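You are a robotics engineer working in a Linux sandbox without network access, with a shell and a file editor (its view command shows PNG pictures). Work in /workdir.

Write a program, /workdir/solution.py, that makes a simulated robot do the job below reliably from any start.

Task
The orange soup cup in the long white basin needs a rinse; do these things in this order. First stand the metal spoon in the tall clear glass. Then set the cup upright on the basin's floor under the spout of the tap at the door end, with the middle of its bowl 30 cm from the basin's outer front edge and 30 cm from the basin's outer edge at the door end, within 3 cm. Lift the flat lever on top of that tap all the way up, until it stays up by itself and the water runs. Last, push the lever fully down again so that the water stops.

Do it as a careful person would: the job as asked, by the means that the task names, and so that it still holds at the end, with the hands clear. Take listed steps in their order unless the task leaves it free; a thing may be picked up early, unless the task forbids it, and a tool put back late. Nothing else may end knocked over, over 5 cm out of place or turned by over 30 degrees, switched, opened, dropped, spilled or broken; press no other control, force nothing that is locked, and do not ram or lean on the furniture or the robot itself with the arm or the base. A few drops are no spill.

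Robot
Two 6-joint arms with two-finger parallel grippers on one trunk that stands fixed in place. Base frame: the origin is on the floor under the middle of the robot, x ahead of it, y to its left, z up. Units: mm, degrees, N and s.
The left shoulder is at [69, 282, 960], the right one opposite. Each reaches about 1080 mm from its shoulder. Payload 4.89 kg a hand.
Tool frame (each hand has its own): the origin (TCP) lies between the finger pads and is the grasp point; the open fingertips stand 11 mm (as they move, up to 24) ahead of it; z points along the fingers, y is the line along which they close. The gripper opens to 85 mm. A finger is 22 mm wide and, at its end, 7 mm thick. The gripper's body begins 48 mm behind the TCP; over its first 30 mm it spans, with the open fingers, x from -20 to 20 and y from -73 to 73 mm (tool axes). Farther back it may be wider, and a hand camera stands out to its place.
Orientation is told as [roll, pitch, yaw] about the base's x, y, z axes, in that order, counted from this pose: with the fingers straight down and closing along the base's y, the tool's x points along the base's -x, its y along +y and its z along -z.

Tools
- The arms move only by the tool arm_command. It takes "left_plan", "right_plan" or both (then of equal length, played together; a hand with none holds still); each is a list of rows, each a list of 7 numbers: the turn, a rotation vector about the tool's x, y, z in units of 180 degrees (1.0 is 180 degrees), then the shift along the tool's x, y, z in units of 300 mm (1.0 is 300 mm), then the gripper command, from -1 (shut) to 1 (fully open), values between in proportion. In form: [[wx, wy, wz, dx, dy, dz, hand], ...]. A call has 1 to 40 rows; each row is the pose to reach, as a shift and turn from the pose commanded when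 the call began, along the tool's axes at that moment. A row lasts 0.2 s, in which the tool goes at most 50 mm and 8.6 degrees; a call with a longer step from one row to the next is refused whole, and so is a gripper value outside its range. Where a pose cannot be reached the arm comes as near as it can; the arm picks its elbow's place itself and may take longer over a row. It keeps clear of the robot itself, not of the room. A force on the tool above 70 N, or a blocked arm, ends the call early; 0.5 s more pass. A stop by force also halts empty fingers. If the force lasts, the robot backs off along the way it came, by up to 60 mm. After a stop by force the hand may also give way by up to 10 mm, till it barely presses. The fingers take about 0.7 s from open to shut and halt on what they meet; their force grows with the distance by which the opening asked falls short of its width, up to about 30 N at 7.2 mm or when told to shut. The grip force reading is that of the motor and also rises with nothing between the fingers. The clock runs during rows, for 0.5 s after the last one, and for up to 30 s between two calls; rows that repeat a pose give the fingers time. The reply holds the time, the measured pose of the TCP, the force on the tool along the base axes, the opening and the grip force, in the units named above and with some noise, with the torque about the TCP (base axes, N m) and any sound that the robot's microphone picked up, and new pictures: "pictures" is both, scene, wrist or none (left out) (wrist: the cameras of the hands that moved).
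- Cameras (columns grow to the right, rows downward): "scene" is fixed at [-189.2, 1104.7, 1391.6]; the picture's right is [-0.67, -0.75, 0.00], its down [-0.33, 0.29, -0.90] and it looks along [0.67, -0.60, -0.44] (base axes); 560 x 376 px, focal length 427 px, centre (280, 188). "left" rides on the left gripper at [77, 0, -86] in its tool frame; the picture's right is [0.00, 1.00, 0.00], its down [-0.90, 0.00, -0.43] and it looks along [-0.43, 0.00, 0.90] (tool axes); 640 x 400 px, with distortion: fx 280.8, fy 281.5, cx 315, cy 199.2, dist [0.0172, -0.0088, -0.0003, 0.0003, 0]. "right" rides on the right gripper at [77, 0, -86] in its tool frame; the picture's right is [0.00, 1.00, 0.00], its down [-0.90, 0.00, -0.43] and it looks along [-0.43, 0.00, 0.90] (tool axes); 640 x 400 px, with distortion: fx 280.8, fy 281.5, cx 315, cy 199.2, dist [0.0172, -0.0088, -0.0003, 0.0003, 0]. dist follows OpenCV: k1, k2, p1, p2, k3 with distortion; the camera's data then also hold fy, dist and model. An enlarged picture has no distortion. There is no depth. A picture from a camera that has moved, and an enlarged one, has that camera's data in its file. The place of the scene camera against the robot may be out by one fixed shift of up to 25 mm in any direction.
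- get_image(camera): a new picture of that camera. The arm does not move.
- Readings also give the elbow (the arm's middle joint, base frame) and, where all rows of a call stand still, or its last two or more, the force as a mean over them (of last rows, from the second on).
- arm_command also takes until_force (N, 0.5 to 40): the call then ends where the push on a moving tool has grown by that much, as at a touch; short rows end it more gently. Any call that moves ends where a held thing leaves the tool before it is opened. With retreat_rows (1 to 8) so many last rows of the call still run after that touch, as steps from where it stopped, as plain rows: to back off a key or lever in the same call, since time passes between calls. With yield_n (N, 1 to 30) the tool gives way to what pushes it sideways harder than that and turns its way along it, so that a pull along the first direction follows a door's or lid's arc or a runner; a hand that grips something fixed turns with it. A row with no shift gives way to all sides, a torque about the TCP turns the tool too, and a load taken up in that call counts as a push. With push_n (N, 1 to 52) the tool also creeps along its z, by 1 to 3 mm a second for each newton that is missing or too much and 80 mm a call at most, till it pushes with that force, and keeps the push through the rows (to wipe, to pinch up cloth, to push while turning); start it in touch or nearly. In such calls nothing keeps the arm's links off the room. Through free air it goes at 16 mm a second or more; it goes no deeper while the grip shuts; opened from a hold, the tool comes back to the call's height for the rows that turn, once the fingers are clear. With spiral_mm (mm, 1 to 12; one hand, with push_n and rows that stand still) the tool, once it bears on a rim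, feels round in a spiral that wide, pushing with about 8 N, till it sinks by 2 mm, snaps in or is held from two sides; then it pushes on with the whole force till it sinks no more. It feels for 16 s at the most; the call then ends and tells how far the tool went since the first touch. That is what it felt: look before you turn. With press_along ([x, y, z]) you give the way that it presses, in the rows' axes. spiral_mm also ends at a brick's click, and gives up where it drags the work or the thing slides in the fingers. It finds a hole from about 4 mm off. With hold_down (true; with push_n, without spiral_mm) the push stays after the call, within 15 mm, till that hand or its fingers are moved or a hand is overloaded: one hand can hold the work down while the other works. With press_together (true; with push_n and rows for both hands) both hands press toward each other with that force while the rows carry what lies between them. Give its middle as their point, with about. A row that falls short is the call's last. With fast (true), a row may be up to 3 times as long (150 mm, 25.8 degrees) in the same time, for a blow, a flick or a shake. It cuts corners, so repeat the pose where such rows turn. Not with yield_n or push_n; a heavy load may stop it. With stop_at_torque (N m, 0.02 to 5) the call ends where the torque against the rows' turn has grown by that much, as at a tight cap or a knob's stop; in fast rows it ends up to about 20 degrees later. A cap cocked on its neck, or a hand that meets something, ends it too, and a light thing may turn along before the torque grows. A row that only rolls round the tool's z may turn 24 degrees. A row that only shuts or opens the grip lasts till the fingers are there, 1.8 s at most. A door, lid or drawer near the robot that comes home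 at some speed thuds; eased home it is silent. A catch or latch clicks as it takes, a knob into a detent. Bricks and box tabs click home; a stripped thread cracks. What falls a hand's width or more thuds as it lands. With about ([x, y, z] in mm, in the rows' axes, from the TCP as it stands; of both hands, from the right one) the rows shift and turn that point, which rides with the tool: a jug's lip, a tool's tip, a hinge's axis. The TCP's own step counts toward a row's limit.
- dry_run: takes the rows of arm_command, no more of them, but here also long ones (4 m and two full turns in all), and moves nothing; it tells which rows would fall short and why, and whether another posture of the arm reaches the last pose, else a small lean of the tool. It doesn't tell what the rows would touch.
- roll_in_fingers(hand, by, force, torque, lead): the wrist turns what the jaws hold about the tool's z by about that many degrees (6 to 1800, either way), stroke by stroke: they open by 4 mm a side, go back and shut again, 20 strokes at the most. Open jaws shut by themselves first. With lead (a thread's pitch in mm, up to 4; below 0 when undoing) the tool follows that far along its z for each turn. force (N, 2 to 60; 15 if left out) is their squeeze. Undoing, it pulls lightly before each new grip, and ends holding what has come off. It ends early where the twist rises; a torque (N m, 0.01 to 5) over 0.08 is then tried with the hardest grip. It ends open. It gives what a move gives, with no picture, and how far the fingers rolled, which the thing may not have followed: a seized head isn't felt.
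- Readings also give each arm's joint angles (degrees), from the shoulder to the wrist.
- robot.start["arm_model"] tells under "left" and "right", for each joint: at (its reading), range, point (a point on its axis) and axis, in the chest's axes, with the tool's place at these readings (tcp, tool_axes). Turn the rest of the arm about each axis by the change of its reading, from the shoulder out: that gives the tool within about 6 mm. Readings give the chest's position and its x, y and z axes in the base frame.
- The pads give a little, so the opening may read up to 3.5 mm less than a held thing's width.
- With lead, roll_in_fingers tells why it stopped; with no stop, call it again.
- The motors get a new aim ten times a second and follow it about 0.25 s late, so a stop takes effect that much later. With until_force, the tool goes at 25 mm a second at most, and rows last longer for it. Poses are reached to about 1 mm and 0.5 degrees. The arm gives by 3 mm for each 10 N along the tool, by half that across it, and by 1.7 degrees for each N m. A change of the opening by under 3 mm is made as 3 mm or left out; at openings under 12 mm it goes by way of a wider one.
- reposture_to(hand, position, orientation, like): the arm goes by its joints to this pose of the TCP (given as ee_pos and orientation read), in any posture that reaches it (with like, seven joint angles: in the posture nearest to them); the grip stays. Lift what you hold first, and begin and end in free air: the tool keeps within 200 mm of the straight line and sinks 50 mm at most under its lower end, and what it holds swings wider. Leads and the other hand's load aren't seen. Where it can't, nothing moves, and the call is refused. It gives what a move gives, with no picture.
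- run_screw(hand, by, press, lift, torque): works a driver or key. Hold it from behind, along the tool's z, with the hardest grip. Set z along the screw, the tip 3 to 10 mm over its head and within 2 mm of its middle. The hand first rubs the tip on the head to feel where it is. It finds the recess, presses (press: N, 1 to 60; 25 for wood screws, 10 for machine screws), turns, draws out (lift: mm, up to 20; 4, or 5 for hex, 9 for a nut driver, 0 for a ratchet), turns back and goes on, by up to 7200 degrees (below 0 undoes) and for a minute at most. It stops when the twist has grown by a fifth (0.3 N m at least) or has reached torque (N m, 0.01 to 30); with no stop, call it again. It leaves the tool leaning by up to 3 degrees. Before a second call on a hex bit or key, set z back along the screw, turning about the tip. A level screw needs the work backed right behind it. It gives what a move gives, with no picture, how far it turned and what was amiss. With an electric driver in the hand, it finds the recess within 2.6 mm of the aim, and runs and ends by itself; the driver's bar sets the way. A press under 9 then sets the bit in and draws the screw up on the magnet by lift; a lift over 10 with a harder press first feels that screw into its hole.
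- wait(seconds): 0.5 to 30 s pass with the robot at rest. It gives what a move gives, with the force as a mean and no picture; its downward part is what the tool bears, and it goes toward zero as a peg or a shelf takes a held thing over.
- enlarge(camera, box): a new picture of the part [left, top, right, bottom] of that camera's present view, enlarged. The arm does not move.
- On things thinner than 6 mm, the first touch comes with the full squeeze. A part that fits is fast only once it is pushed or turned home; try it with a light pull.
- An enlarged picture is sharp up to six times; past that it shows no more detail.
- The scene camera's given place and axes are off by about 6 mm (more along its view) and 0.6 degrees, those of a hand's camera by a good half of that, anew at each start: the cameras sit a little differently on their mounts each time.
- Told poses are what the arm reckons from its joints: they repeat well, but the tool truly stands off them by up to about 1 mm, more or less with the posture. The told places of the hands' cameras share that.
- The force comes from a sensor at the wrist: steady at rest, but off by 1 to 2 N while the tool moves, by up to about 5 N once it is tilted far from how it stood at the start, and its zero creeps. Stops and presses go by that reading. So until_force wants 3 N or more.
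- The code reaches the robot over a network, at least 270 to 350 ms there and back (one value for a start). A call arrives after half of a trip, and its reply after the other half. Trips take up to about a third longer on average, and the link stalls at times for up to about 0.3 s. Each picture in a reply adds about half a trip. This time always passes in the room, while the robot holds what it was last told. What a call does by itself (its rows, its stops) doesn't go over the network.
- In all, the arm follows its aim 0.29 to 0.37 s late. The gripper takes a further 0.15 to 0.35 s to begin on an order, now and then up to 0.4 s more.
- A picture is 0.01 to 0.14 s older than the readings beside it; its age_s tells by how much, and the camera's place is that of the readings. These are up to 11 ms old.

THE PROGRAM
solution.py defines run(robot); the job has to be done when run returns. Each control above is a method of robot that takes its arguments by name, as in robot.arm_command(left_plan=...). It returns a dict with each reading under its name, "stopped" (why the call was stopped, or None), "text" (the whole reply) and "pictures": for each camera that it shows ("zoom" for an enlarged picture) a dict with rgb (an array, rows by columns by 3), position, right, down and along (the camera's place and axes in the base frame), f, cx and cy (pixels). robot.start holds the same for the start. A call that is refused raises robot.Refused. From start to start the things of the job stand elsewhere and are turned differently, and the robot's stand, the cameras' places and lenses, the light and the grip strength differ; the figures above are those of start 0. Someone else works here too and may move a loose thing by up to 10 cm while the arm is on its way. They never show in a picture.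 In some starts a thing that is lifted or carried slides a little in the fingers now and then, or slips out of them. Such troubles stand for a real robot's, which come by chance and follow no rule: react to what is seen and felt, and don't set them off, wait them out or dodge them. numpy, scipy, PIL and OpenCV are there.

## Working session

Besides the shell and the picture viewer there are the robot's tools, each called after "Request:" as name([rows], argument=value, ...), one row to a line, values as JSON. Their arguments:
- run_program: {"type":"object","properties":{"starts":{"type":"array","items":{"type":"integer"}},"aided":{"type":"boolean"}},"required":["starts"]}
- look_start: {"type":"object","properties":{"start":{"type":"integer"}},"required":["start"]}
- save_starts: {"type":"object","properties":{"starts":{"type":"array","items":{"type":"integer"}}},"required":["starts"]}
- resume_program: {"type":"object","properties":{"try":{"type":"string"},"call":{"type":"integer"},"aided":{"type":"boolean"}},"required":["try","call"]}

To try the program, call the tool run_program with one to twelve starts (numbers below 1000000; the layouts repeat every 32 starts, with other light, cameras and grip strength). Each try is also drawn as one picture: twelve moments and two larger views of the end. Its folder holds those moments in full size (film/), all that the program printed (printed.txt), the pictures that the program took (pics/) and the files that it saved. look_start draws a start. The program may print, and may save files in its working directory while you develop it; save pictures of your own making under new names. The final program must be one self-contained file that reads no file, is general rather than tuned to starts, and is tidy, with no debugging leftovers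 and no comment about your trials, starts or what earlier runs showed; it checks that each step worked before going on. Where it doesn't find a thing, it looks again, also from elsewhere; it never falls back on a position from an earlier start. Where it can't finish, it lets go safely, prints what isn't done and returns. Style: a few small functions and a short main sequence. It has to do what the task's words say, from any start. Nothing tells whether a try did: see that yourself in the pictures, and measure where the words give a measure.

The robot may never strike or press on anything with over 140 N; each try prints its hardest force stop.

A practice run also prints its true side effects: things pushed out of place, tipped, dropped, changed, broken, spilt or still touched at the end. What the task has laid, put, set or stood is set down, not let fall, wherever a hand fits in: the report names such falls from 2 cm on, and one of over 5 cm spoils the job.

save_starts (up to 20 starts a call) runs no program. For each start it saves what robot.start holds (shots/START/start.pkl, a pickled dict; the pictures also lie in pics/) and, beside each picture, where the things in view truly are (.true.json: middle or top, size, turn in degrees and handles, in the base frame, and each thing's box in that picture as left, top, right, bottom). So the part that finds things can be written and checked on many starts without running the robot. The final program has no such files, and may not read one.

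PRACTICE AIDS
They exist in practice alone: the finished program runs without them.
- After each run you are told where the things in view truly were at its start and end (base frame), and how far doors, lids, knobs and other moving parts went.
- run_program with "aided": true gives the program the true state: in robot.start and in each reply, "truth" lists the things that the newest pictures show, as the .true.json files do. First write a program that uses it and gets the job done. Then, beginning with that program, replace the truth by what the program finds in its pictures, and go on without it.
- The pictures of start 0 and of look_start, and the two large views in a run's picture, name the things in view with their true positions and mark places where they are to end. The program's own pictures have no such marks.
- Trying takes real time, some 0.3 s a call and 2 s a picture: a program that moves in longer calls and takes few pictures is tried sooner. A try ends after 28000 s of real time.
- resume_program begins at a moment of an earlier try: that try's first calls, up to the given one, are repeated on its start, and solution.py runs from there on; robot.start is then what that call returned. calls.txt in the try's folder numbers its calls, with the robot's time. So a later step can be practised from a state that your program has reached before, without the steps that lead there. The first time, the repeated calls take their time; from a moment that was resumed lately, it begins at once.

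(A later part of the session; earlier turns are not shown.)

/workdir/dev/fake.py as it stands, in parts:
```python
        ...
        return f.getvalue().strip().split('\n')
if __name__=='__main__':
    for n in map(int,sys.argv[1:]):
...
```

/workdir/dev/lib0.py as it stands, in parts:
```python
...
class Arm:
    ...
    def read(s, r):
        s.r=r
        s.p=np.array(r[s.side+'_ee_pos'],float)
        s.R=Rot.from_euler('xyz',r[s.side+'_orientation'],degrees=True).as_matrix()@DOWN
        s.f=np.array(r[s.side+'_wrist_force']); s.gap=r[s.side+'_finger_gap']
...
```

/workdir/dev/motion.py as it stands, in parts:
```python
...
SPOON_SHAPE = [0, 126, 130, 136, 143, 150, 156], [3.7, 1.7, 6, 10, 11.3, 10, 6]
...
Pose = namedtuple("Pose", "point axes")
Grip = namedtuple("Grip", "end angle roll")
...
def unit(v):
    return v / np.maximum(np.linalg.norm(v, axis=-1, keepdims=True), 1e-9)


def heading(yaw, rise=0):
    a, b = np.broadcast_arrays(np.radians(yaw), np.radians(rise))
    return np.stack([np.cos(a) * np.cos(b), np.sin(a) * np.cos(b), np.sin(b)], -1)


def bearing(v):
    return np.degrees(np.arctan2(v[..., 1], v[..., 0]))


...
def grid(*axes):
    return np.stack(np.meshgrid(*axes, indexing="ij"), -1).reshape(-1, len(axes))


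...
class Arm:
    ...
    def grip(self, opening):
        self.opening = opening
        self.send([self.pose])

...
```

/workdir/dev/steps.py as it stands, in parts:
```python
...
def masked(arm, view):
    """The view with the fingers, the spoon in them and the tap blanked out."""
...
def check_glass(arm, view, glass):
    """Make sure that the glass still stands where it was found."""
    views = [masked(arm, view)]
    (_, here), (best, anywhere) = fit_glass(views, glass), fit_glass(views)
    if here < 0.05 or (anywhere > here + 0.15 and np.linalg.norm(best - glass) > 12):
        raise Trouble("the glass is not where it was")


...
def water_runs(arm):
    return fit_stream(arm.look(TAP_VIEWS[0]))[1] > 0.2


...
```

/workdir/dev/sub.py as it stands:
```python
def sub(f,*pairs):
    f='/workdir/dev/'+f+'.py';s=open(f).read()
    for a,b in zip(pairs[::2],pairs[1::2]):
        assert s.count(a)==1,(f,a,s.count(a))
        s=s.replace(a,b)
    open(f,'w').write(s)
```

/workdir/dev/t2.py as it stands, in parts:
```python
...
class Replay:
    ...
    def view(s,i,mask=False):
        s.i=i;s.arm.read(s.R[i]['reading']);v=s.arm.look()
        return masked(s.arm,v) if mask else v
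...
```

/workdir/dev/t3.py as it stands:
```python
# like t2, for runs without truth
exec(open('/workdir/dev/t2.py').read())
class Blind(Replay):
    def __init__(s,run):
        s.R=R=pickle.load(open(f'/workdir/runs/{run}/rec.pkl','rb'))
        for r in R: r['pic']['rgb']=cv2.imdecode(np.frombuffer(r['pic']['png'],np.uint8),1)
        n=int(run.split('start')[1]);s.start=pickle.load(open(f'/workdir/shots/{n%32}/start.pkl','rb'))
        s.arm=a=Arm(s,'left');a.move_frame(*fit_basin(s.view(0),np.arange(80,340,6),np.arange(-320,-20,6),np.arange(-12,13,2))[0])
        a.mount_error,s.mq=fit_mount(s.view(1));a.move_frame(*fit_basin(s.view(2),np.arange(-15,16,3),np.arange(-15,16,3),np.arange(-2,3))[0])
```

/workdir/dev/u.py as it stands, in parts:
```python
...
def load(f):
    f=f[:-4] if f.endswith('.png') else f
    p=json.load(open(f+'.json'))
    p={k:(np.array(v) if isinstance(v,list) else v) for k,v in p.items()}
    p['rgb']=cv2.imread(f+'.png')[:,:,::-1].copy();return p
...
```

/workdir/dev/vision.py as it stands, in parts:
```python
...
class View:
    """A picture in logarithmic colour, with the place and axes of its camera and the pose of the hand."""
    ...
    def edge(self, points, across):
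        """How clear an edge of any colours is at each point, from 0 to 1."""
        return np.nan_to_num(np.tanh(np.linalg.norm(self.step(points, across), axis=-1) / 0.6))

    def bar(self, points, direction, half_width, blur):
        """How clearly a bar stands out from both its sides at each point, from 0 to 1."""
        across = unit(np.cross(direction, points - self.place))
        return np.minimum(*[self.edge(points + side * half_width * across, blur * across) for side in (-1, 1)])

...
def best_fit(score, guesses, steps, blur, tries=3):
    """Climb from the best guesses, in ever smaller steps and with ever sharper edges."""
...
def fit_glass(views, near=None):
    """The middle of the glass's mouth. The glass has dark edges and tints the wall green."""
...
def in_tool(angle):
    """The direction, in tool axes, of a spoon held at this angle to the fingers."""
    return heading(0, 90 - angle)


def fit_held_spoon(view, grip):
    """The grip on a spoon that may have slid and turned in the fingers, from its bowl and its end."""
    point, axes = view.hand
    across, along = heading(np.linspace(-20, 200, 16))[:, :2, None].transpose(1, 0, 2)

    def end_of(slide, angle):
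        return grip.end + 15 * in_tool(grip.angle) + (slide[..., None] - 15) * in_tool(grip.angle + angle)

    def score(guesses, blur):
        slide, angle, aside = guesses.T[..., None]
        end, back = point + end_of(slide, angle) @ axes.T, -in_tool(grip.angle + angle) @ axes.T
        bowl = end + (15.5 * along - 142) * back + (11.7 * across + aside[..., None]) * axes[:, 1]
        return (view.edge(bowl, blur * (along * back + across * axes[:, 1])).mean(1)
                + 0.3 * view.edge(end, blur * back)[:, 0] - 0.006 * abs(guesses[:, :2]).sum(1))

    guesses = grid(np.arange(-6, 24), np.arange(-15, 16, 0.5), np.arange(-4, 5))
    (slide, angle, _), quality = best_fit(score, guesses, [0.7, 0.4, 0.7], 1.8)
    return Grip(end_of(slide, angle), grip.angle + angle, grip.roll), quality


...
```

```bash
cd /workdir; cat > /tmp/ds2.py <<'E'
exec(open('/workdir/dev/t3.py').read())
import glob,re
out=pickle.load(open('/tmp/held.pkl','rb'))
for d in sorted(glob.glob('/workdir/runs/01[3-6]_start*/rec.pkl')):
    run=d.split('/')[-2];L=open(d.replace('rec.pkl','log.txt')).read().split('\n');r=Blind(run);n=0
    for l in L:
        m=re.match(r'  # pic (\d+)',l)
        if m: pic=int(m[1])
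        m=re.match(r'  = fit_held_spoon (\[.*\])',l)
        if m and n<1:
            v=r.view(pic);n+=1
            out.append(dict(run=run,i=pic,stage=0,glass=None,grip=eval(m[1]),gap=r.arm.gap,pic={k:x for k,x in r.R[pic]['pic'].items() if k!='png'},place=v.place,axes=v.axes,hand=tuple(v.hand),true=None))
pickle.dump(out,open('/tmp/held2.pkl','wb'));print(len(out))
E
python /tmp/ds2.py
cat > /tmp/h.py <<'E'
exec(open('/workdir/dev/t3.py').read())
D=pickle.load(open('/tmp/held2.pkl','rb'))
g0=Grip(np.array([2.5,0,15.5])-12*in_tool(45),45,0)
def V(o): return View(o['pic'],o['place'],o['axes'],Pose(*o['hand']))
def new_fit(view, grip, R=11.7, C=143.5):
    point, axes = view.hand
    ring, neck = heading(np.arange(0, 360, 15))[:, :2, None].transpose(1, 0, 2), np.arange(70, 126, 8)

    def end_of(slide, angle):
        return grip.end + 15 * in_tool(grip.angle) + (slide[..., None] - 15) * in_tool(grip.angle + angle)

    def score(guesses, blur):
        slide, angle, aside = guesses.T[..., None]
        end, along = point + end_of(slide, angle) @ axes.T, in_tool(grip.angle + angle) @ axes.T
        bowl = end + C * along + aside[..., None] * axes[:, 1]
        outward = ring[0] * axes[:, 1] + ring[1] * unit(np.cross(bowl - view.place, axes[:, 1]))
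        return (view.edge(bowl + R * outward, blur * outward).mean(1)
                + 0.3 * view.edge(end, blur * along)[:, 0] - 0.006 * abs(guesses[:, :2]).sum(1))

    guesses = grid(np.arange(-6, 24), np.arange(-15, 16, 0.5), np.arange(-4, 5))
    (slide, angle, aside), quality = best_fit(score, guesses, [0.7, 0.4, 0.7], 1.8)
    return Grip(end_of(slide, angle), grip.angle + angle, grip.roll), quality, slide, aside
if __name__=='__main__':
    seen=set()
    for o in D:
        if (o['run'],o['stage']) in seen or o['stage']==2: continue
        seen.add((o['run'],o['stage']))
        v=V(o);a,qa=fit_held_spoon(v,g0);b,qb,sl,asd=new_fit(v,g0)
        t=''
        if o['true']:
            c=(o['true'][0]-v.hand.point)@v.hand.axes;t=f"true mid {c.round(1)} old {(a.end+78.5*in_tool(a.angle)).round(1)} new {(b.end+78.5*in_tool(b.angle)).round(1)}"
        print(o['run'],o['i'],o['stage'],f'old {a.angle:.1f} {qa:.2f} new {b.angle:.1f} {qb:.2f} sl {sl:.1f} {asd:.1f}','**' if abs(a.angle-b.angle)>2.5 else '',t)
E
python /tmp/h.py
```

```text
111
017_start110 12 0 old 39.7 0.72 new 39.8 0.65 sl -0.1 -0.7  true mid [45.2 -1.  65.5] old [44.8  0.  66.1] new [45.2  0.  66.4]
017_start110 13 1 old 42.4 0.44 new 39.3 0.49 sl 0.1 -0.1 ** true mid [45.  -0.6 66.4] old [47.6  0.  64.7] new [44.9  0.  66.8]
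017_start40 21 0 old 39.2 0.57 new 39.2 0.67 sl 0.2 -1.0  true mid [44.6  1.3 66.5] old [44.9  0.  66.9] new [44.9  0.  66.9]
017_start40 22 1 old 40.9 0.71 new 40.8 0.73 sl 1.4 -0.0  true mid [46.   0.8 66. ] old [47.1  0.  66.7] new [47.   0.  66.8]
017_start99 12 0 old 43.0 0.80 new 42.5 0.71 sl -1.0 -0.4  true mid [48.4 -0.5 60.1] old [46.6  0.  62.7] new [46.8  0.  63.7]
017_start99 13 1 old 43.2 0.64 new 42.8 0.69 sl -1.7 1.0  true mid [48.2 -0.6 60.3] old [46.7  0.  62.5] new [46.6  0.  63. ]
018_start131 12 0 old 37.0 0.64 new 37.3 0.66 sl -0.9 0.2  true mid [42.6 -0.4 66.7] old [42.2  0.  67.5] new [42.5  0.  67.4]
018_start131 13 1 old 38.1 0.52 new 36.1 0.58 sl -0.3 1.4  true mid [42.  -0.5 65.9] old [43.7  0.  67.4] new [41.8  0.  68.7]
018_start145 12 0 old 44.8 0.82 new 44.8 0.91 sl 0.5 -0.1  true mid [48.6  0.2 61. ] old [49.8  0.  63.1] new [49.7  0.  63.1]
018_start145 13 1 old 44.6 0.87 new 44.7 0.96 sl 0.6 0.2  true mid [48.8 -0.2 60.5] old [49.7  0.  63.3] new [49.7  0.  63.2]
018_start171 12 0 old 43.3 0.63 new 43.3 0.76 sl -2.2 0.1  true mid [48.4  0.9 59.2] old [46.6  0.  62.3] new [46.7  0.  62.2]
018_start171 13 1 old 43.1 0.69 new 43.1 0.69 sl -1.9 0.1  true mid [48.1  0.4 59.4] old [46.6  0.  62.5] new [46.7  0.  62.6]
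018_start72 12 0 old 42.9 0.65 new 43.0 0.74 sl -0.8 -1.2  true mid [47.1  0.4 61.6] old [47.2  0.  63.5] new [47.4  0.  63.5]
018_start72 13 1 old 43.0 0.88 new 43.0 0.84 sl -0.8 0.1  true mid [46.1  0.4 61.8] old [47.3  0.  63.4] new [47.4  0.  63.5]
019_start1 21 0 old 43.1 0.69 new 43.1 0.67 sl -0.1 0.5  true mid [50.2 -0.8 57.7] old [48.   0.  63.9] new [48.   0.  63.9]
019_start1 22 1 old 41.6 0.69 new 41.9 0.59 sl -0.1 0.0  true mid [49.6 -0.1 57.5] old [46.7  0.  65.1] new [46.9  0.  64.8]
019_start30 28 0 old 42.6 0.82 new 42.8 0.73 sl 1.7 -1.4  true mid [50.  -0.4 61.8] old [48.8  0.  65.6] new [48.9  0.  65.4]
019_start30 29 1 old 42.6 0.83 new 42.8 0.83 sl 1.8 -0.6  true mid [50.9 -0.8 61.8] old [48.9  0.  65.8] new [49.   0.  65.6]
019_start32 21 0 old 51.1 0.55 new 45.8 0.60 sl -0.5 6.7 ** true mid [51.6 -0.2 59.2] old [53.6  0.  57.2] new [49.8  0.  61.5]
019_start32 22 1 old 52.6 0.42 new 46.3 0.58 sl -0.4 7.0 ** true mid [51.5 -0.7 59.3] old [54.7  0.  55.9] new [50.3  0.  61.2]
019_start4 57 0 old 43.4 0.89 new 43.0 0.82 sl -1.1 -0.9  true mid [51.8  0.3 56.8] old [47.2  0.  62.6] new [47.2  0.  63.2]
019_start4 58 1 old 43.6 0.93 new 43.4 0.97 sl -1.6 -0.7  true mid [51.8  0.4 57.3] old [47.1  0.  62.2] new [47.2  0.  62.6]
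019_start5 57 0 old 47.0 0.83 new 46.5 0.75 sl 0.7 -0.9  true mid [52.9  0.2 59.6] old [51.6  0.  61.4] new [51.2  0.  61.8]
019_start5 58 1 old 47.0 0.77 new 46.6 0.67 sl 0.7 -1.0  true mid [53.5 -0.3 59.4] old [51.6  0.  61.5] new [51.3  0.  61.7]
019_start6 21 0 old 46.2 0.80 new 46.2 0.72 sl -1.5 0.5  true mid [49.6 -0.1 58.1] old [49.6  0.  60.8] new [49.4  0.  60.5]
019_start6 22 1 old 46.3 0.78 new 46.4 0.72 sl -1.6 1.5  true mid [49.5 -0.1 57.3] old [49.5  0.  60.4] new [49.5  0.  60.3]
020_start1000 12 0 old 43.7 0.66 new 43.8 0.76 sl 0.9 -0.8  
020_start1000 16 1 old 43.8 0.71 new 45.2 0.58 sl 1.5 1.6  
020_start1001 12 0 old 44.0 0.52 new 43.9 0.64 sl -1.1 0.9  
020_start1001 13 1 old 46.0 0.54 new 43.9 0.62 sl -1.1 0.7  
020_start1002 12 0 old 43.5 0.58 new 43.4 0.71 sl -2.0 1.0  
020_start1002 13 1 old 43.0 0.58 new 43.3 0.67 sl -2.0 0.8  
020_start1003 12 0 old 43.6 0.71 new 43.9 0.79 sl -1.3 -1.4  
020_start1003 13 1 old 43.6 0.71 new 43.7 0.62 sl -1.3 -1.2  
020_start1004 12 0 old 42.8 0.59 new 43.2 0.75 sl 0.4 1.0  
020_start1004 13 1 old 43.0 0.56 new 43.2 0.61 sl 0.5 1.1  
020_start1005 12 0 old 44.2 0.88 new 44.3 0.80 sl -0.3 -0.6  
020_start1005 13 1 old 46.2 0.84 new 46.2 0.72 sl 0.8 -0.2  
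020_start1006 21 0 old 44.8 0.71 new 45.0 0.68 sl 1.2 0.8  
020_start1006 22 1 old 47.8 0.71 new 47.7 0.65 sl 1.6 -0.5  
020_start1007 12 0 old 45.4 0.72 new 45.7 0.66 sl -2.1 1.5  
020_start1007 13 1 old 48.8 0.58 new 48.1 0.51 sl -0.6 2.3  
020_start1008 12 0 old 43.6 0.73 new 43.5 0.64 sl -0.7 0.4  
020_start1008 13 1 old 43.6 0.54 new 43.5 0.62 sl -0.7 0.4  
020_start1009 12 0 old 43.4 0.70 new 43.7 0.83 sl -0.2 -0.1  
020_start1009 13 1 old 43.8 0.83 new 43.7 0.85 sl -0.3 -0.3  
020_start1010 21 0 old 43.1 0.73 new 43.4 0.69 sl -2.4 0.8  
020_start1010 22 1 old 43.5 0.58 new 43.1 0.68 sl -2.0 0.8  
020_start1011 12 0 old 43.4 0.67 new 43.3 0.63 sl -0.5 1.6  
020_start1011 13 1 old 43.4 0.72 new 43.3 0.87 sl -0.7 2.3  
022_start1013 12 0 old 44.9 0.61 new 45.3 0.66 sl 2.2 -0.8  
022_start1013 13 1 old 44.8 0.64 new 45.0 0.57 sl 2.2 -0.8  
022_start1032 12 0 old 40.9 0.65 new 41.0 0.72 sl -0.5 -0.7  
022_start1032 13 1 old 40.9 0.67 new 41.2 0.68 sl 0.0 1.0  
022_start1035 12 0 old 52.0 0.69 new 39.3 0.75 sl -0.4 -1.4 ** 
022_start1035 13 1 old 39.6 0.81 new 39.7 0.74 sl -1.2 -0.6  
022_start1045 12 0 old 42.0 0.64 new 42.1 0.73 sl -0.8 -0.1  
022_start1045 13 1 old 42.6 0.69 new 42.4 0.64 sl -1.7 -0.1  
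022_start1064 12 0 old 43.1 0.70 new 43.7 0.79 sl -1.3 -1.7  
022_start1064 13 1 old 43.4 0.69 new 43.7 0.68 sl -1.2 -0.3  
022_start1077 12 0 old 43.7 0.83 new 43.8 0.94 sl 0.8 0.1  
022_start1077 13 1 old 43.8 0.85 new 43.7 0.78 sl 0.9 0.5  
```

```bash
cd /workdir; cat > /tmp/h2.py <<'E'
exec(open('/tmp/h.py').read().split('if __name__')[0])
def scorer(view, grip, w_neck):
    point, axes = view.hand
    ring, neck = heading(np.arange(0, 360, 15))[:, :2, None].transpose(1, 0, 2), np.arange(72, 126, 8)[:, None]
    def end_of(slide, angle):
        return grip.end + 15 * in_tool(grip.angle) + (slide[..., None] - 15) * in_tool(grip.angle + angle)
    def score(guesses, blur):
        slide, angle, aside = guesses.T[..., None]
        end, along = point + end_of(slide, angle) @ axes.T, in_tool(grip.angle + angle) @ axes.T
        bowl = end + 143.5 * along + aside[..., None] * axes[:, 1]
        outward = ring[0] * axes[:, 1] + ring[1] * unit(np.cross(bowl - view.place, axes[:, 1]))
        s = view.edge(bowl + 11.7 * outward, blur * outward).mean(1)
        return s, 0.3 * view.edge(end, blur * along)[:, 0] - 0.006 * abs(guesses[:, :2]).sum(1)
    return score
seen=set();rows=[]
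for o in D:
    if (o['run'],o['stage']) in seen or o['stage']>0: continue
    seen.add((o['run'],o['stage']));v=V(o);sc=scorer(v,g0,0);f=lambda g,b:sum(sc(g,b))
    G=grid(np.arange(-6,24),np.arange(-15,16,.5),np.arange(-8,9))
    fit,q=best_fit(f,G,[.7,.4,.7],1.8)
    far=lambda g,b:f(g,b)*(abs(g[:,1]-fit[1])>5)
    f2,q2=best_fit(far,G,[.7,.4,.7],1.8)
    print(o['run'],fit.round(1),round(q,2),np.round(sc(fit[None],.63),2).ravel(),'| false',f2.round(1),round(q2,2),np.round(sc(f2[None],.63),2).ravel())
E
time python /tmp/h2.py
```

```text
017_start110 [-0.1 -5.2 -0.7] 0.65 [0.38 0.27] | false [0.  0.3 6.2] 0.49 [0.2 0.3]
017_start40 [ 0.2 -5.8 -1. ] 0.67 [0.41 0.26] | false [0.4 2.6 9. ] 0.57 [0.29 0.28]
017_start99 [-1.  -2.5 -0.4] 0.71 [0.43 0.28] | false [13.7 -7.5 -2. ] 0.38 [ 0.38 -0.  ]
018_start131 [-0.9 -7.7  0.2] 0.66 [0.41 0.25] | false [-0.8 -2.7  7. ] 0.4 [0.12 0.28]
018_start145 [ 0.5 -0.2 -0.1] 0.91 [0.62 0.29] | false [20.8 -6.3 -2.6] 0.45 [0.44 0.01]
018_start171 [-2.2 -1.7  0.1] 0.76 [0.48 0.28] | false [-1.1  4.   2.3] 0.61 [0.34 0.27]
018_start72 [-0.8 -2.  -1.2] 0.74 [0.46 0.28] | false [ -0.2 -11.    4. ] 0.43 [0.2  0.23]
019_start1 [-0.1 -1.9  0.5] 0.67 [0.38 0.29] | false [14.2 -7.7 -1.1] 0.44 [0.36 0.08]
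019_start30 [ 1.7 -2.2 -1.4] 0.73 [0.46 0.27] | false [1.5 2.8 2.7] 0.57 [0.31 0.26]
019_start32 [-0.4  0.  -9.2] 0.62 [0.33 0.3 ] | false [-0.9 -9.4  7.4] 0.6 [0.36 0.24]
019_start4 [-1.1 -2.  -0.9] 0.82 [0.54 0.28] | false [12.2 -7.  -1.8] 0.42 [0.36 0.06]
019_start5 [ 0.7  1.5 -0.9] 0.75 [0.46 0.29] | false [ 1.  -3.5 -7.6] 0.48 [0.21 0.27]
019_start6 [-1.5  1.2  0.5] 0.72 [0.44 0.28] | false [ -0.8 -10.8  -7.1] 0.56 [0.33 0.23]
020_start1000 [ 0.9 -1.2 -0.8] 0.76 [0.48 0.28] | false [ 1.1  4.1 -5.1] 0.52 [0.26 0.27]
020_start1001 [-1.1 -1.1  0.9] 0.64 [0.36 0.29] | false [-0.4 -7.4  6. ] 0.45 [0.19 0.25]
020_start1002 [-2.  -1.6  1. ] 0.71 [0.43 0.28] | false [-1.3  3.4  1. ] 0.58 [0.3  0.27]
020_start1003 [-1.3 -1.1 -1.4] 0.79 [0.51 0.28] | false [-0.6 -9.5  1.9] 0.51 [0.27 0.24]
020_start1004 [ 0.4 -1.8  1. ] 0.75 [0.47 0.28] | false [0.6 3.2 5.4] 0.54 [0.26 0.28]
020_start1005 [-0.3 -0.7 -0.6] 0.8 [0.51 0.29] | false [  0.  -12.9   7.6] 0.56 [0.34 0.22]
020_start1006 [1.2 0.  0.8] 0.68 [0.39 0.29] | false [  0.9 -12.2   6.8] 0.55 [0.32 0.22]
020_start1007 [-2.1  0.7  1.5] 0.66 [0.38 0.28] | false [ -1.8 -11.8   8.8] 0.52 [0.3  0.22]
020_start1008 [-0.7 -1.5  0.4] 0.64 [0.36 0.29] | false [-0.2  3.6 -0.9] 0.48 [0.21 0.28]
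020_start1009 [-0.2 -1.3 -0.1] 0.83 [0.54 0.29] | false [ -0.  -13.2   7.4] 0.52 [0.3  0.22]
020_start1010 [-2.4 -1.6  0.8] 0.69 [0.41 0.27] | false [ -2.1 -14.2   8.5] 0.46 [0.26 0.2 ]
020_start1011 [-0.5 -1.7  1.6] 0.63 [0.35 0.29] | false [ -0.1 -13.5  -6.9] 0.55 [0.33 0.22]
022_start1013 [ 2.2  0.3 -0.8] 0.66 [0.38 0.28] | false [ 2.1 -8.1  8.7] 0.47 [0.23 0.24]
022_start1032 [-0.5 -4.  -0.7] 0.72 [0.44 0.27] | false [0.3 1.1 1.1] 0.63 [0.34 0.29]
022_start1035 [-0.4 -5.7 -1.4] 0.75 [0.49 0.26] | false [-0.3  0.7 -4.2] 0.61 [0.32 0.29]
022_start1045 [-0.8 -2.9 -0.1] 0.73 [0.45 0.28] | false [15.2 -7.9 -2.1] 0.28 [ 0.32 -0.04]
022_start1064 [-1.3 -1.3 -1.7] 0.79 [0.51 0.28] | false [ -0.8 -13.3   8.7] 0.57 [0.36 0.22]
022_start1077 [ 0.8 -1.2  0.1] 0.94 [0.65 0.29] | false [ 1.   4.4 -0.6] 0.61 [0.34 0.27]
real	0m6.133s
user	0m6.250s
sys	0m0.088s
```

```bash
cd /workdir; cat > /tmp/g2.py <<'E'
exec(open('/tmp/h.py').read().split('if __name__')[0])
class A: pass
res=[]
for o in D:
    if o['glass'] is None: continue
    a=A();a.gap=o['gap'];a.spoon=new_fit(V(o),g0)[0] if o['stage']==0 else a0
    a0=a.spoon
    v=[masked(a,V(o))];g=o['glass']
    (_,here),(best,anyw)=fit_glass(v,g),fit_glass(v)
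    aside=np.cross(unit((g-v[0].place)*[1,1,0]),best-g)[2]
    hits=[]
    for dy in(-90,-60,-35,-20,20,35,60,90):
        b=g+[0,dy,0]
        if 25<b[1]<243:
            h=fit_glass(v,b)[1];s=np.cross(unit((b-v[0].place)*[1,1,0]),best-b)[2];hits.append(anyw>h+.12 and abs(s)>12)
    res.append((o['run'],o['stage'],round(g[1]),round(here,2),round(anyw,2),round(aside,1),np.mean(hits)))
for r in res:
    if r[3]<.25 or r[4]-r[3]>.05 or abs(r[5])>5: print(r)
for s in range(3): print('stage',s,'caught',np.mean([r[6] for r in res if r[1]==s]),'max |aside|',max(abs(r[5]) for r in res if r[1]==s))
E
python /tmp/g2.py | sed 's/np.float64//g'
```

```text
('017_start110', 0, 89, (0.24), (0.25), (-4.0), (1.0))
('017_start40', 0, 241, (0.14), (0.17), (-4.1), (0.5))
('017_start40', 1, 241, (0.18), (0.2), (-4.5), (0.75))
('017_start40', 2, 241, (0.15), (0.18), (6.8), (0.5))
('018_start171', 1, 221, (0.25), (0.38), (-4.6), (1.0))
('018_start171', 2, 221, (0.23), (0.26), (-6.1), (0.8))
('018_start72', 0, 240, (0.16), (0.23), (-5.3), (1.0))
('018_start72', 1, 240, (0.15), (0.18), (-5.8), (1.0))
('018_start72', 2, 240, (0.11), (0.2), (6.8), (0.75))
('020_start1000', 0, 240, (0.0), (0.13), (-24.4), (0.25))
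('020_start1000', 0, 240, (0.0), (0.12), (-25.0), (0.0))
('020_start1000', 1, 240, (0.16), (0.19), (-5.0), (0.75))
('020_start1000', 2, 240, (0.13), (0.15), (7.7), (0.25))
('020_start1003', 1, 221, (0.24), (0.28), (-7.8), (1.0))
('020_start1003', 2, 221, (0.21), (0.24), (-16.5), (0.8))
('020_start1005', 2, 140, (0.37), (0.38), (11.0), (0.875))
('022_start1013', 1, 222, (0.2), (0.37), (-5.4), (1.0))
('022_start1013', 1, 222, (0.23), (0.37), (-5.3), (1.0))
('022_start1013', 2, 222, (0.21), (0.27), (-7.6), (1.0))
('022_start1032', 1, 243, (0.24), (0.25), (-5.3), (1.0))
('022_start1032', 2, 243, (0.15), (0.16), (7.3), (0.5))
('022_start1035', 1, 219, (0.17), (0.26), (-6.1), (1.0))
('022_start1035', 2, 219, (0.23), (0.24), (-6.5), (0.8))
('022_start1045', 2, 222, (0.2), (0.33), (-2.9), (1.0))
('022_start1064', 0, 240, (0.23), (0.23), (-2.8), (1.0))
('022_start1064', 1, 240, (0.2), (0.21), (-3.3), (1.0))
('022_start1064', 2, 240, (0.12), (0.16), (6.8), (0.5))
('022_start1077', 1, 224, (0.09), (0.29), (-4.2), (0.75))
('022_start1077', 1, 224, (0.1), (0.32), (-3.7), (1.0))
('022_start1077', 1, 224, (0.1), (0.31), (-4.2), (0.75))
('022_start1077', 1, 224, (0.1), (0.32), (-4.5), (0.75))
('022_start1077', 1, 224, (0.11), (0.33), (-3.8), (1.0))
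('022_start1077', 1, 224, (0.11), (0.33), (-3.6), (1.0))
('022_start1077', 1, 224, (0.09), (0.35), (-3.5), (1.0))
('022_start1077', 1, 224, (0.11), (0.33), (-3.8), (1.0))
('022_start1077', 1, 224, (0.1), (0.32), (-4.3), (1.0))
stage 0 caught 0.9381533101045296 max |aside| 25.0
stage 1 caught 0.9651785714285716 max |aside| 7.8
stage 2 caught 0.8877380952380953 max |aside| 16.5
```

```bash
cd /workdir; cat > /tmp/h3.py <<'E'
exec(open('/tmp/h.py').read().split('if __name__')[0])
def scorer(views, grip, w_neck):
    ring, neck = heading(np.arange(0, 360, 15))[:, :2, None].transpose(1, 0, 2), np.arange(72, 126, 8)[:, None]
    def end_of(slide, angle):
        return grip.end + 15 * in_tool(grip.angle) + (slide[..., None] - 15) * in_tool(grip.angle + angle)
    def score(guesses, blur):
        slide, angle, aside = guesses.T[..., None];total=0
        for view in views:
            point, axes = view.hand
            end = point + end_of(slide, angle) @ axes.T
            along = (in_tool(grip.angle + angle) + aside[..., None] / 143.5 * Y) @ axes.T
            bowl = end + 143.5 * along
            outward = ring[0] * axes[:, 1] + ring[1] * unit(np.cross(bowl - view.place, axes[:, 1]))
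            total += view.edge(bowl + 11.7 * outward, blur * outward).mean(1) + 0.3 * view.edge(end, blur * along)[:, 0]
            if w_neck: total += w_neck*view.bar(end+neck*along,along,np.interp(neck,*SPOON_SHAPE),blur).mean(1)
        return total/len(views) - 0.006 * abs(guesses).sum(1)
    return score
by={}
for o in D: by.setdefault(o['run'],{}).setdefault(o['stage'],o)
G=grid(np.arange(-6,24,1.5),np.arange(-15,16,.75),np.arange(-6,7,1.5))
for run,s in by.items():
    line=run
    for views,w in(([V(s[0])],0),([V(s[0])],.5),([V(s[0]),V(s[1])],0),([V(s[0]),V(s[1])],.5)):
        f=scorer(views,g0,w);fit,q=best_fit(f,G,[.7,.4,.7],1.8)
        f2,q2=best_fit(lambda g,b:f(g,b)*(abs(g[:,1]-fit[1])>5),G,[.7,.4,.7],1.8)
        line+=f' | {fit[1]:5.1f} {fit[2]:4.1f} q{q:.2f} m{q-q2:.2f}'
    print(line)
o=by['019_start32'][0];o1=by['019_start32'][1]
cv2.imwrite('/tmp/g.png',np.hstack([cv2.resize(x['pic']['rgb'][:200,230:400,::-1],None,fx=3.5,fy=3.5,interpolation=cv2.INTER_CUBIC) for x in(o,o1)]))
E
time python /tmp/h3.py
```

```text
017_start110 |  -5.2 -0.7 q0.65 m0.19 |  -5.7  1.0 q0.82 m0.17 |  -5.6 -0.3 q0.56 m0.11 |  -5.5 -0.1 q0.82 m0.15
017_start40 |  -5.8 -0.9 q0.66 m0.15 |  -5.8 -1.3 q0.84 m0.23 |  -6.0 -0.0 q0.53 m0.06 |  -6.0 -0.8 q0.77 m0.07
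017_start99 |  -2.5 -0.3 q0.71 m0.34 |  -2.0  0.2 q1.00 m0.33 |  -2.1  0.2 q0.65 m0.29 |  -2.1  0.2 q0.85 m0.22
018_start131 |  -7.7  0.1 q0.66 m0.29 |  -7.7  0.5 q1.01 m0.26 |  -8.5  1.0 q0.55 m0.20 |  -8.6  0.6 q0.74 m0.16
018_start145 |  -0.2 -0.1 q0.91 m0.48 |  -0.2  0.3 q1.29 m0.55 |  -0.3  0.2 q0.93 m0.55 |  -0.3  0.3 q1.32 m0.64
018_start171 |  -1.7  0.0 q0.76 m0.16 |  -2.0 -0.2 q0.99 m0.23 |  -1.9 -0.0 q0.72 m0.20 |  -1.7  0.8 q0.95 m0.22
018_start72 |  -2.0 -1.2 q0.73 m0.33 |  -1.9  0.6 q1.06 m0.33 |  -1.9  0.1 q0.78 m0.43 |  -1.9  0.1 q1.12 m0.53
019_start1 |  -1.8  0.5 q0.67 m0.23 |  -2.4 -2.0 q0.73 m0.12 |  -2.5 -1.1 q0.62 m0.20 |  -2.5 -0.8 q0.75 m0.24
019_start30 |  -2.2 -1.4 q0.72 m0.32 |  -2.2 -1.8 q1.02 m0.37 |  -2.3 -1.0 q0.77 m0.37 |  -2.1 -0.4 q0.98 m0.22
019_start32 |   1.5  7.0 q0.55 m-0.00 |   0.7 -2.5 q0.60 m0.01 |   1.1  6.8 q0.55 m0.02 |   0.7 -0.7 q0.68 m0.09
019_start4 |  -1.9  0.8 q0.76 m0.17 |  -1.9 -1.5 q1.14 m0.23 |  -1.9 -0.8 q0.88 m0.49 |  -1.6 -0.4 q1.17 m0.47
019_start5 |   1.5 -0.9 q0.74 m0.30 |   1.6 -0.4 q0.94 m0.20 |   1.6 -0.9 q0.70 m0.28 |   1.2 -1.6 q0.89 m0.17
019_start6 |   1.3  0.6 q0.72 m0.21 |   1.4  1.2 q1.10 m0.33 |   1.4  1.3 q0.69 m0.20 |   1.5  1.3 q1.12 m0.43
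020_start1000 |  -1.2  0.0 q0.77 m0.23 |  -1.2  0.1 q1.03 m0.29 |  -1.3  0.0 q0.71 m0.22 |  -1.2 -0.3 q0.93 m0.22
020_start1001 |  -1.1  0.1 q0.64 m0.22 |  -1.2  1.7 q0.89 m0.16 |  -1.1  0.3 q0.63 m0.25 |  -1.1  1.1 q0.84 m0.24
020_start1002 |  -1.6  0.9 q0.70 m0.23 |  -1.6  1.2 q1.02 m0.21 |  -1.6  0.8 q0.68 m0.18 |  -1.7  0.8 q0.92 m0.22
020_start1003 |  -1.1 -1.4 q0.79 m0.29 |  -1.1 -0.9 q0.96 m0.15 |  -1.2 -1.3 q0.70 m0.28 |  -1.2 -0.9 q0.94 m0.27
020_start1004 |  -1.8  0.8 q0.74 m0.24 |  -1.8  0.7 q0.96 m0.25 |  -1.9  1.1 q0.67 m0.29 |  -1.8  0.7 q0.98 m0.33
020_start1005 |  -0.7 -0.6 q0.80 m0.36 |  -0.8 -1.4 q1.14 m0.32 |  -1.0 -0.8 q0.63 m0.34 |  -1.1 -0.3 q1.00 m0.17
020_start1006 |   0.1  0.8 q0.67 m0.17 |   0.1  1.1 q1.10 m0.28 |   2.5 -0.6 q0.57 m0.12 |  -0.0  1.1 q0.95 m0.15
020_start1007 |   0.6  1.5 q0.65 m0.26 |   0.5  1.8 q1.00 m0.28 |   0.5  1.5 q0.51 m0.08 |   0.3  2.0 q0.83 m0.16
020_start1008 |  -1.5  0.3 q0.64 m0.16 |  -1.7  0.1 q1.02 m0.24 |  -1.6  0.3 q0.63 m0.21 |  -1.8 -0.1 q0.88 m0.19
020_start1009 |  -1.3 -0.1 q0.83 m0.48 |  -1.3 -0.3 q1.14 m0.37 |  -1.3 -0.2 q0.84 m0.45 |  -1.3 -0.3 q1.19 m0.52
020_start1010 |  -1.8  0.8 q0.68 m0.29 |  -1.9  2.2 q0.92 m0.18 |  -1.9  0.8 q0.68 m0.39 |  -1.7  1.2 q0.88 m0.22
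020_start1011 |  -1.7  1.6 q0.62 m0.23 |  -1.8  2.0 q0.98 m0.23 |  -1.7  2.3 q0.73 m0.28 |  -1.7  2.0 q1.13 m0.59
022_start1013 |   0.3 -0.7 q0.65 m0.22 |   0.3  0.2 q0.83 m0.09 |   0.2 -0.8 q0.61 m0.22 |   0.3  0.2 q0.83 m0.22
022_start1032 |  -4.1 -0.7 q0.71 m0.09 |  -4.1  1.0 q0.92 m0.10 |  -4.1 -0.5 q0.65 m0.14 |  -4.1 -0.2 q0.96 m0.14
022_start1035 |  -5.8 -1.3 q0.74 m0.13 |  -5.9 -1.7 q0.99 m0.13 |  -5.4 -1.0 q0.72 m0.25 |  -5.4 -0.8 q0.99 m0.24
022_start1045 |  -2.7 -0.1 q0.72 m0.28 |  -3.0 -0.5 q0.88 m0.24 |  -2.7 -0.1 q0.68 m0.29 |  -2.5  0.4 q0.94 m0.31
022_start1064 |  -1.4 -1.7 q0.78 m0.41 |  -1.3  0.0 q1.05 m0.31 |  -1.3 -0.3 q0.72 m0.45 |  -1.3 -0.7 q1.02 m0.46
022_start1077 |  -1.2  0.1 q0.93 m0.48 |  -1.1  0.9 q1.12 m0.32 |  -1.2  0.3 q0.85 m0.35 |  -1.1  1.0 q1.17 m0.61
real	0m17.348s
user	0m16.548s
sys	0m0.992s
```

View /tmp/g.png

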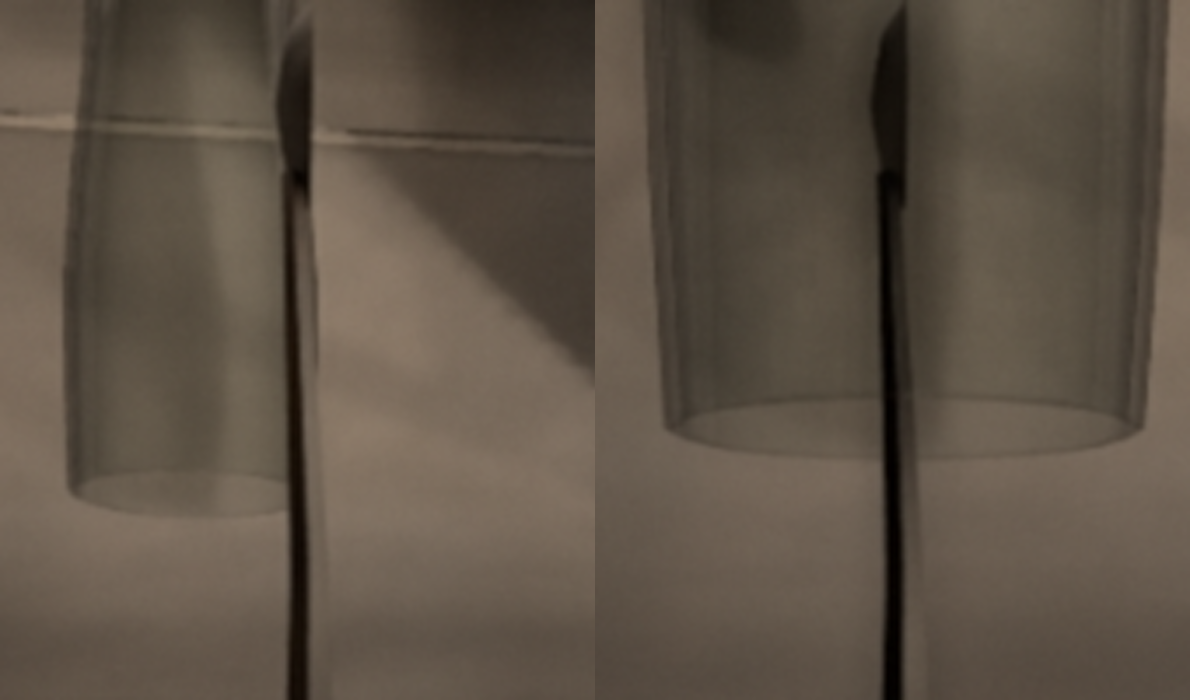

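```bash
cd /workdir; python - <<'E'
exec(open('dev/sub.py').read())
sub('vision',
'from its bowl and its end."""','from its round bowl and its end."""',
'''    across, along = heading(np.linspace(-20, 200, 16))[:, :2, None].transpose(1, 0, 2)
''','''    across, upward = heading(np.arange(0, 360, 15))[:, :2, None].transpose(1, 0, 2)
''',
'''        end, back = point + end_of(slide, angle) @ axes.T, -in_tool(grip.angle + angle) @ axes.T
        bowl = end + (15.5 * along - 142) * back + (11.7 * across + aside[..., None]) * axes[:, 1]
        return (view.edge(bowl, blur * (along * back + across * axes[:, 1])).mean(1)
                + 0.3 * view.edge(end, blur * back)[:, 0] - 0.006 * abs(guesses[:, :2]).sum(1))
''','''        end, along = point + end_of(slide, angle) @ axes.T, in_tool(grip.angle + angle) @ axes.T
        bowl = end + 143.5 * along + aside[..., None] * axes[:, 1]
        outward = across * axes[:, 1] + upward * unit(np.cross(bowl - view.place, axes[:, 1]))
        return (view.edge(bowl + 11.7 * outward, blur * outward).mean(1)
                + 0.3 * view.edge(end, blur * along)[:, 0] - 0.006 * abs(guesses).sum(1))
''')
sub('steps',
'''    """Make sure that the glass still stands where it was found."""''',
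'''    """Make sure that the glass has not been moved. One picture tells that only across its line of sight."""''',
'''    if here < 0.05 or (anywhere > here + 0.15 and np.linalg.norm(best - glass) > 12):
''','''    aside = np.cross(heading(bearing(glass - view.place)), best - glass)[2]
    if anywhere > here + 0.15 and abs(aside) > 15:
''',
'[1] > 0.2\n','[1] > 0.23\n')
E
cat dev/motion.py dev/vision.py dev/steps.py > solution.py
cat > /tmp/g3.py <<'E'
exec(open('/tmp/h.py').read().split('if __name__')[0])
class A: pass
alarms=0;caught=[];ang=[]
for o in D:
    if o['stage']==0: grip,q=fit_held_spoon(V(o),g0);ang.append((round(float(grip.angle),1),round(float(q),2)))
    a=A();a.gap=o['gap'];a.spoon=grip
    def alarm(g):
        try: check_glass(a,V(o),g);return False
        except Trouble: return True
    if alarm(o['glass']): alarms+=1;print('false alarm',o['run'],o['stage'])
    caught+=[alarm(o['glass']+[0,dy,0]) for dy in(-90,-60,-35,35,60,90) if 25<o['glass'][1]+dy<243]
print(len(D),'views, false alarms',alarms,'pretended moves caught',np.mean(caught).round(2));print(ang)
E
python /tmp/g3.py; python dev/fake.py 0 8 21 | cut -c1-120; awk 'length>120' solution.py; md5sum solution.py
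```

```text
111 views, false alarms 0 pretended moves caught 0.94
[(39.8, 0.65), (39.2, 0.66), (42.5, 0.71), (37.3, 0.66), (44.8, 0.91), (43.3, 0.76), (42.9, 0.73), (42.8, 0.67), (42.8, 0.72), (45.8, 0.56), (43.1, 0.81), (46.5, 0.74), (46.2, 0.72), (43.8, 0.77), (43.7, 0.74), (43.9, 0.64), (43.4, 0.7), (43.9, 0.79), (43.2, 0.74), (44.3, 0.8), (45.1, 0.67), (45.8, 0.65), (43.5, 0.64), (43.7, 0.83), (43.4, 0.68), (43.2, 0.62), (45.2, 0.65), (45.3, 0.66), (40.9, 0.71), (39.2, 0.74), (42.1, 0.72), (43.7, 0.78), (43.8, 0.93), (43.8, 0.9), (43.9, 0.9), (43.9, 0.91), (43.9, 0.92), (43.9, 0.9), (43.9, 0.9), (43.9, 0.9), (44.0, 0.92)]
0 [ 230. -170.] [482.  94.] 140.7 56 24 1.2 ['Done: the spoon stands in the glass, the cup is ri'] ['spoon let go end [4
8 [ 180. -170.] [455. 239.] 169.7 67 26 1.4 ['Done: the spoon stands in the glass, the cup is ri'] ['spoon let go end [4
21 [ 230. -170.] [470. 222.] 143.0 57 24 1.2 ['Done: the spoon stands in the glass, the cup is ri'] ['spoon let go end [
3f71f8499175a04b8bd0dce3d80471bd  solution.py
```

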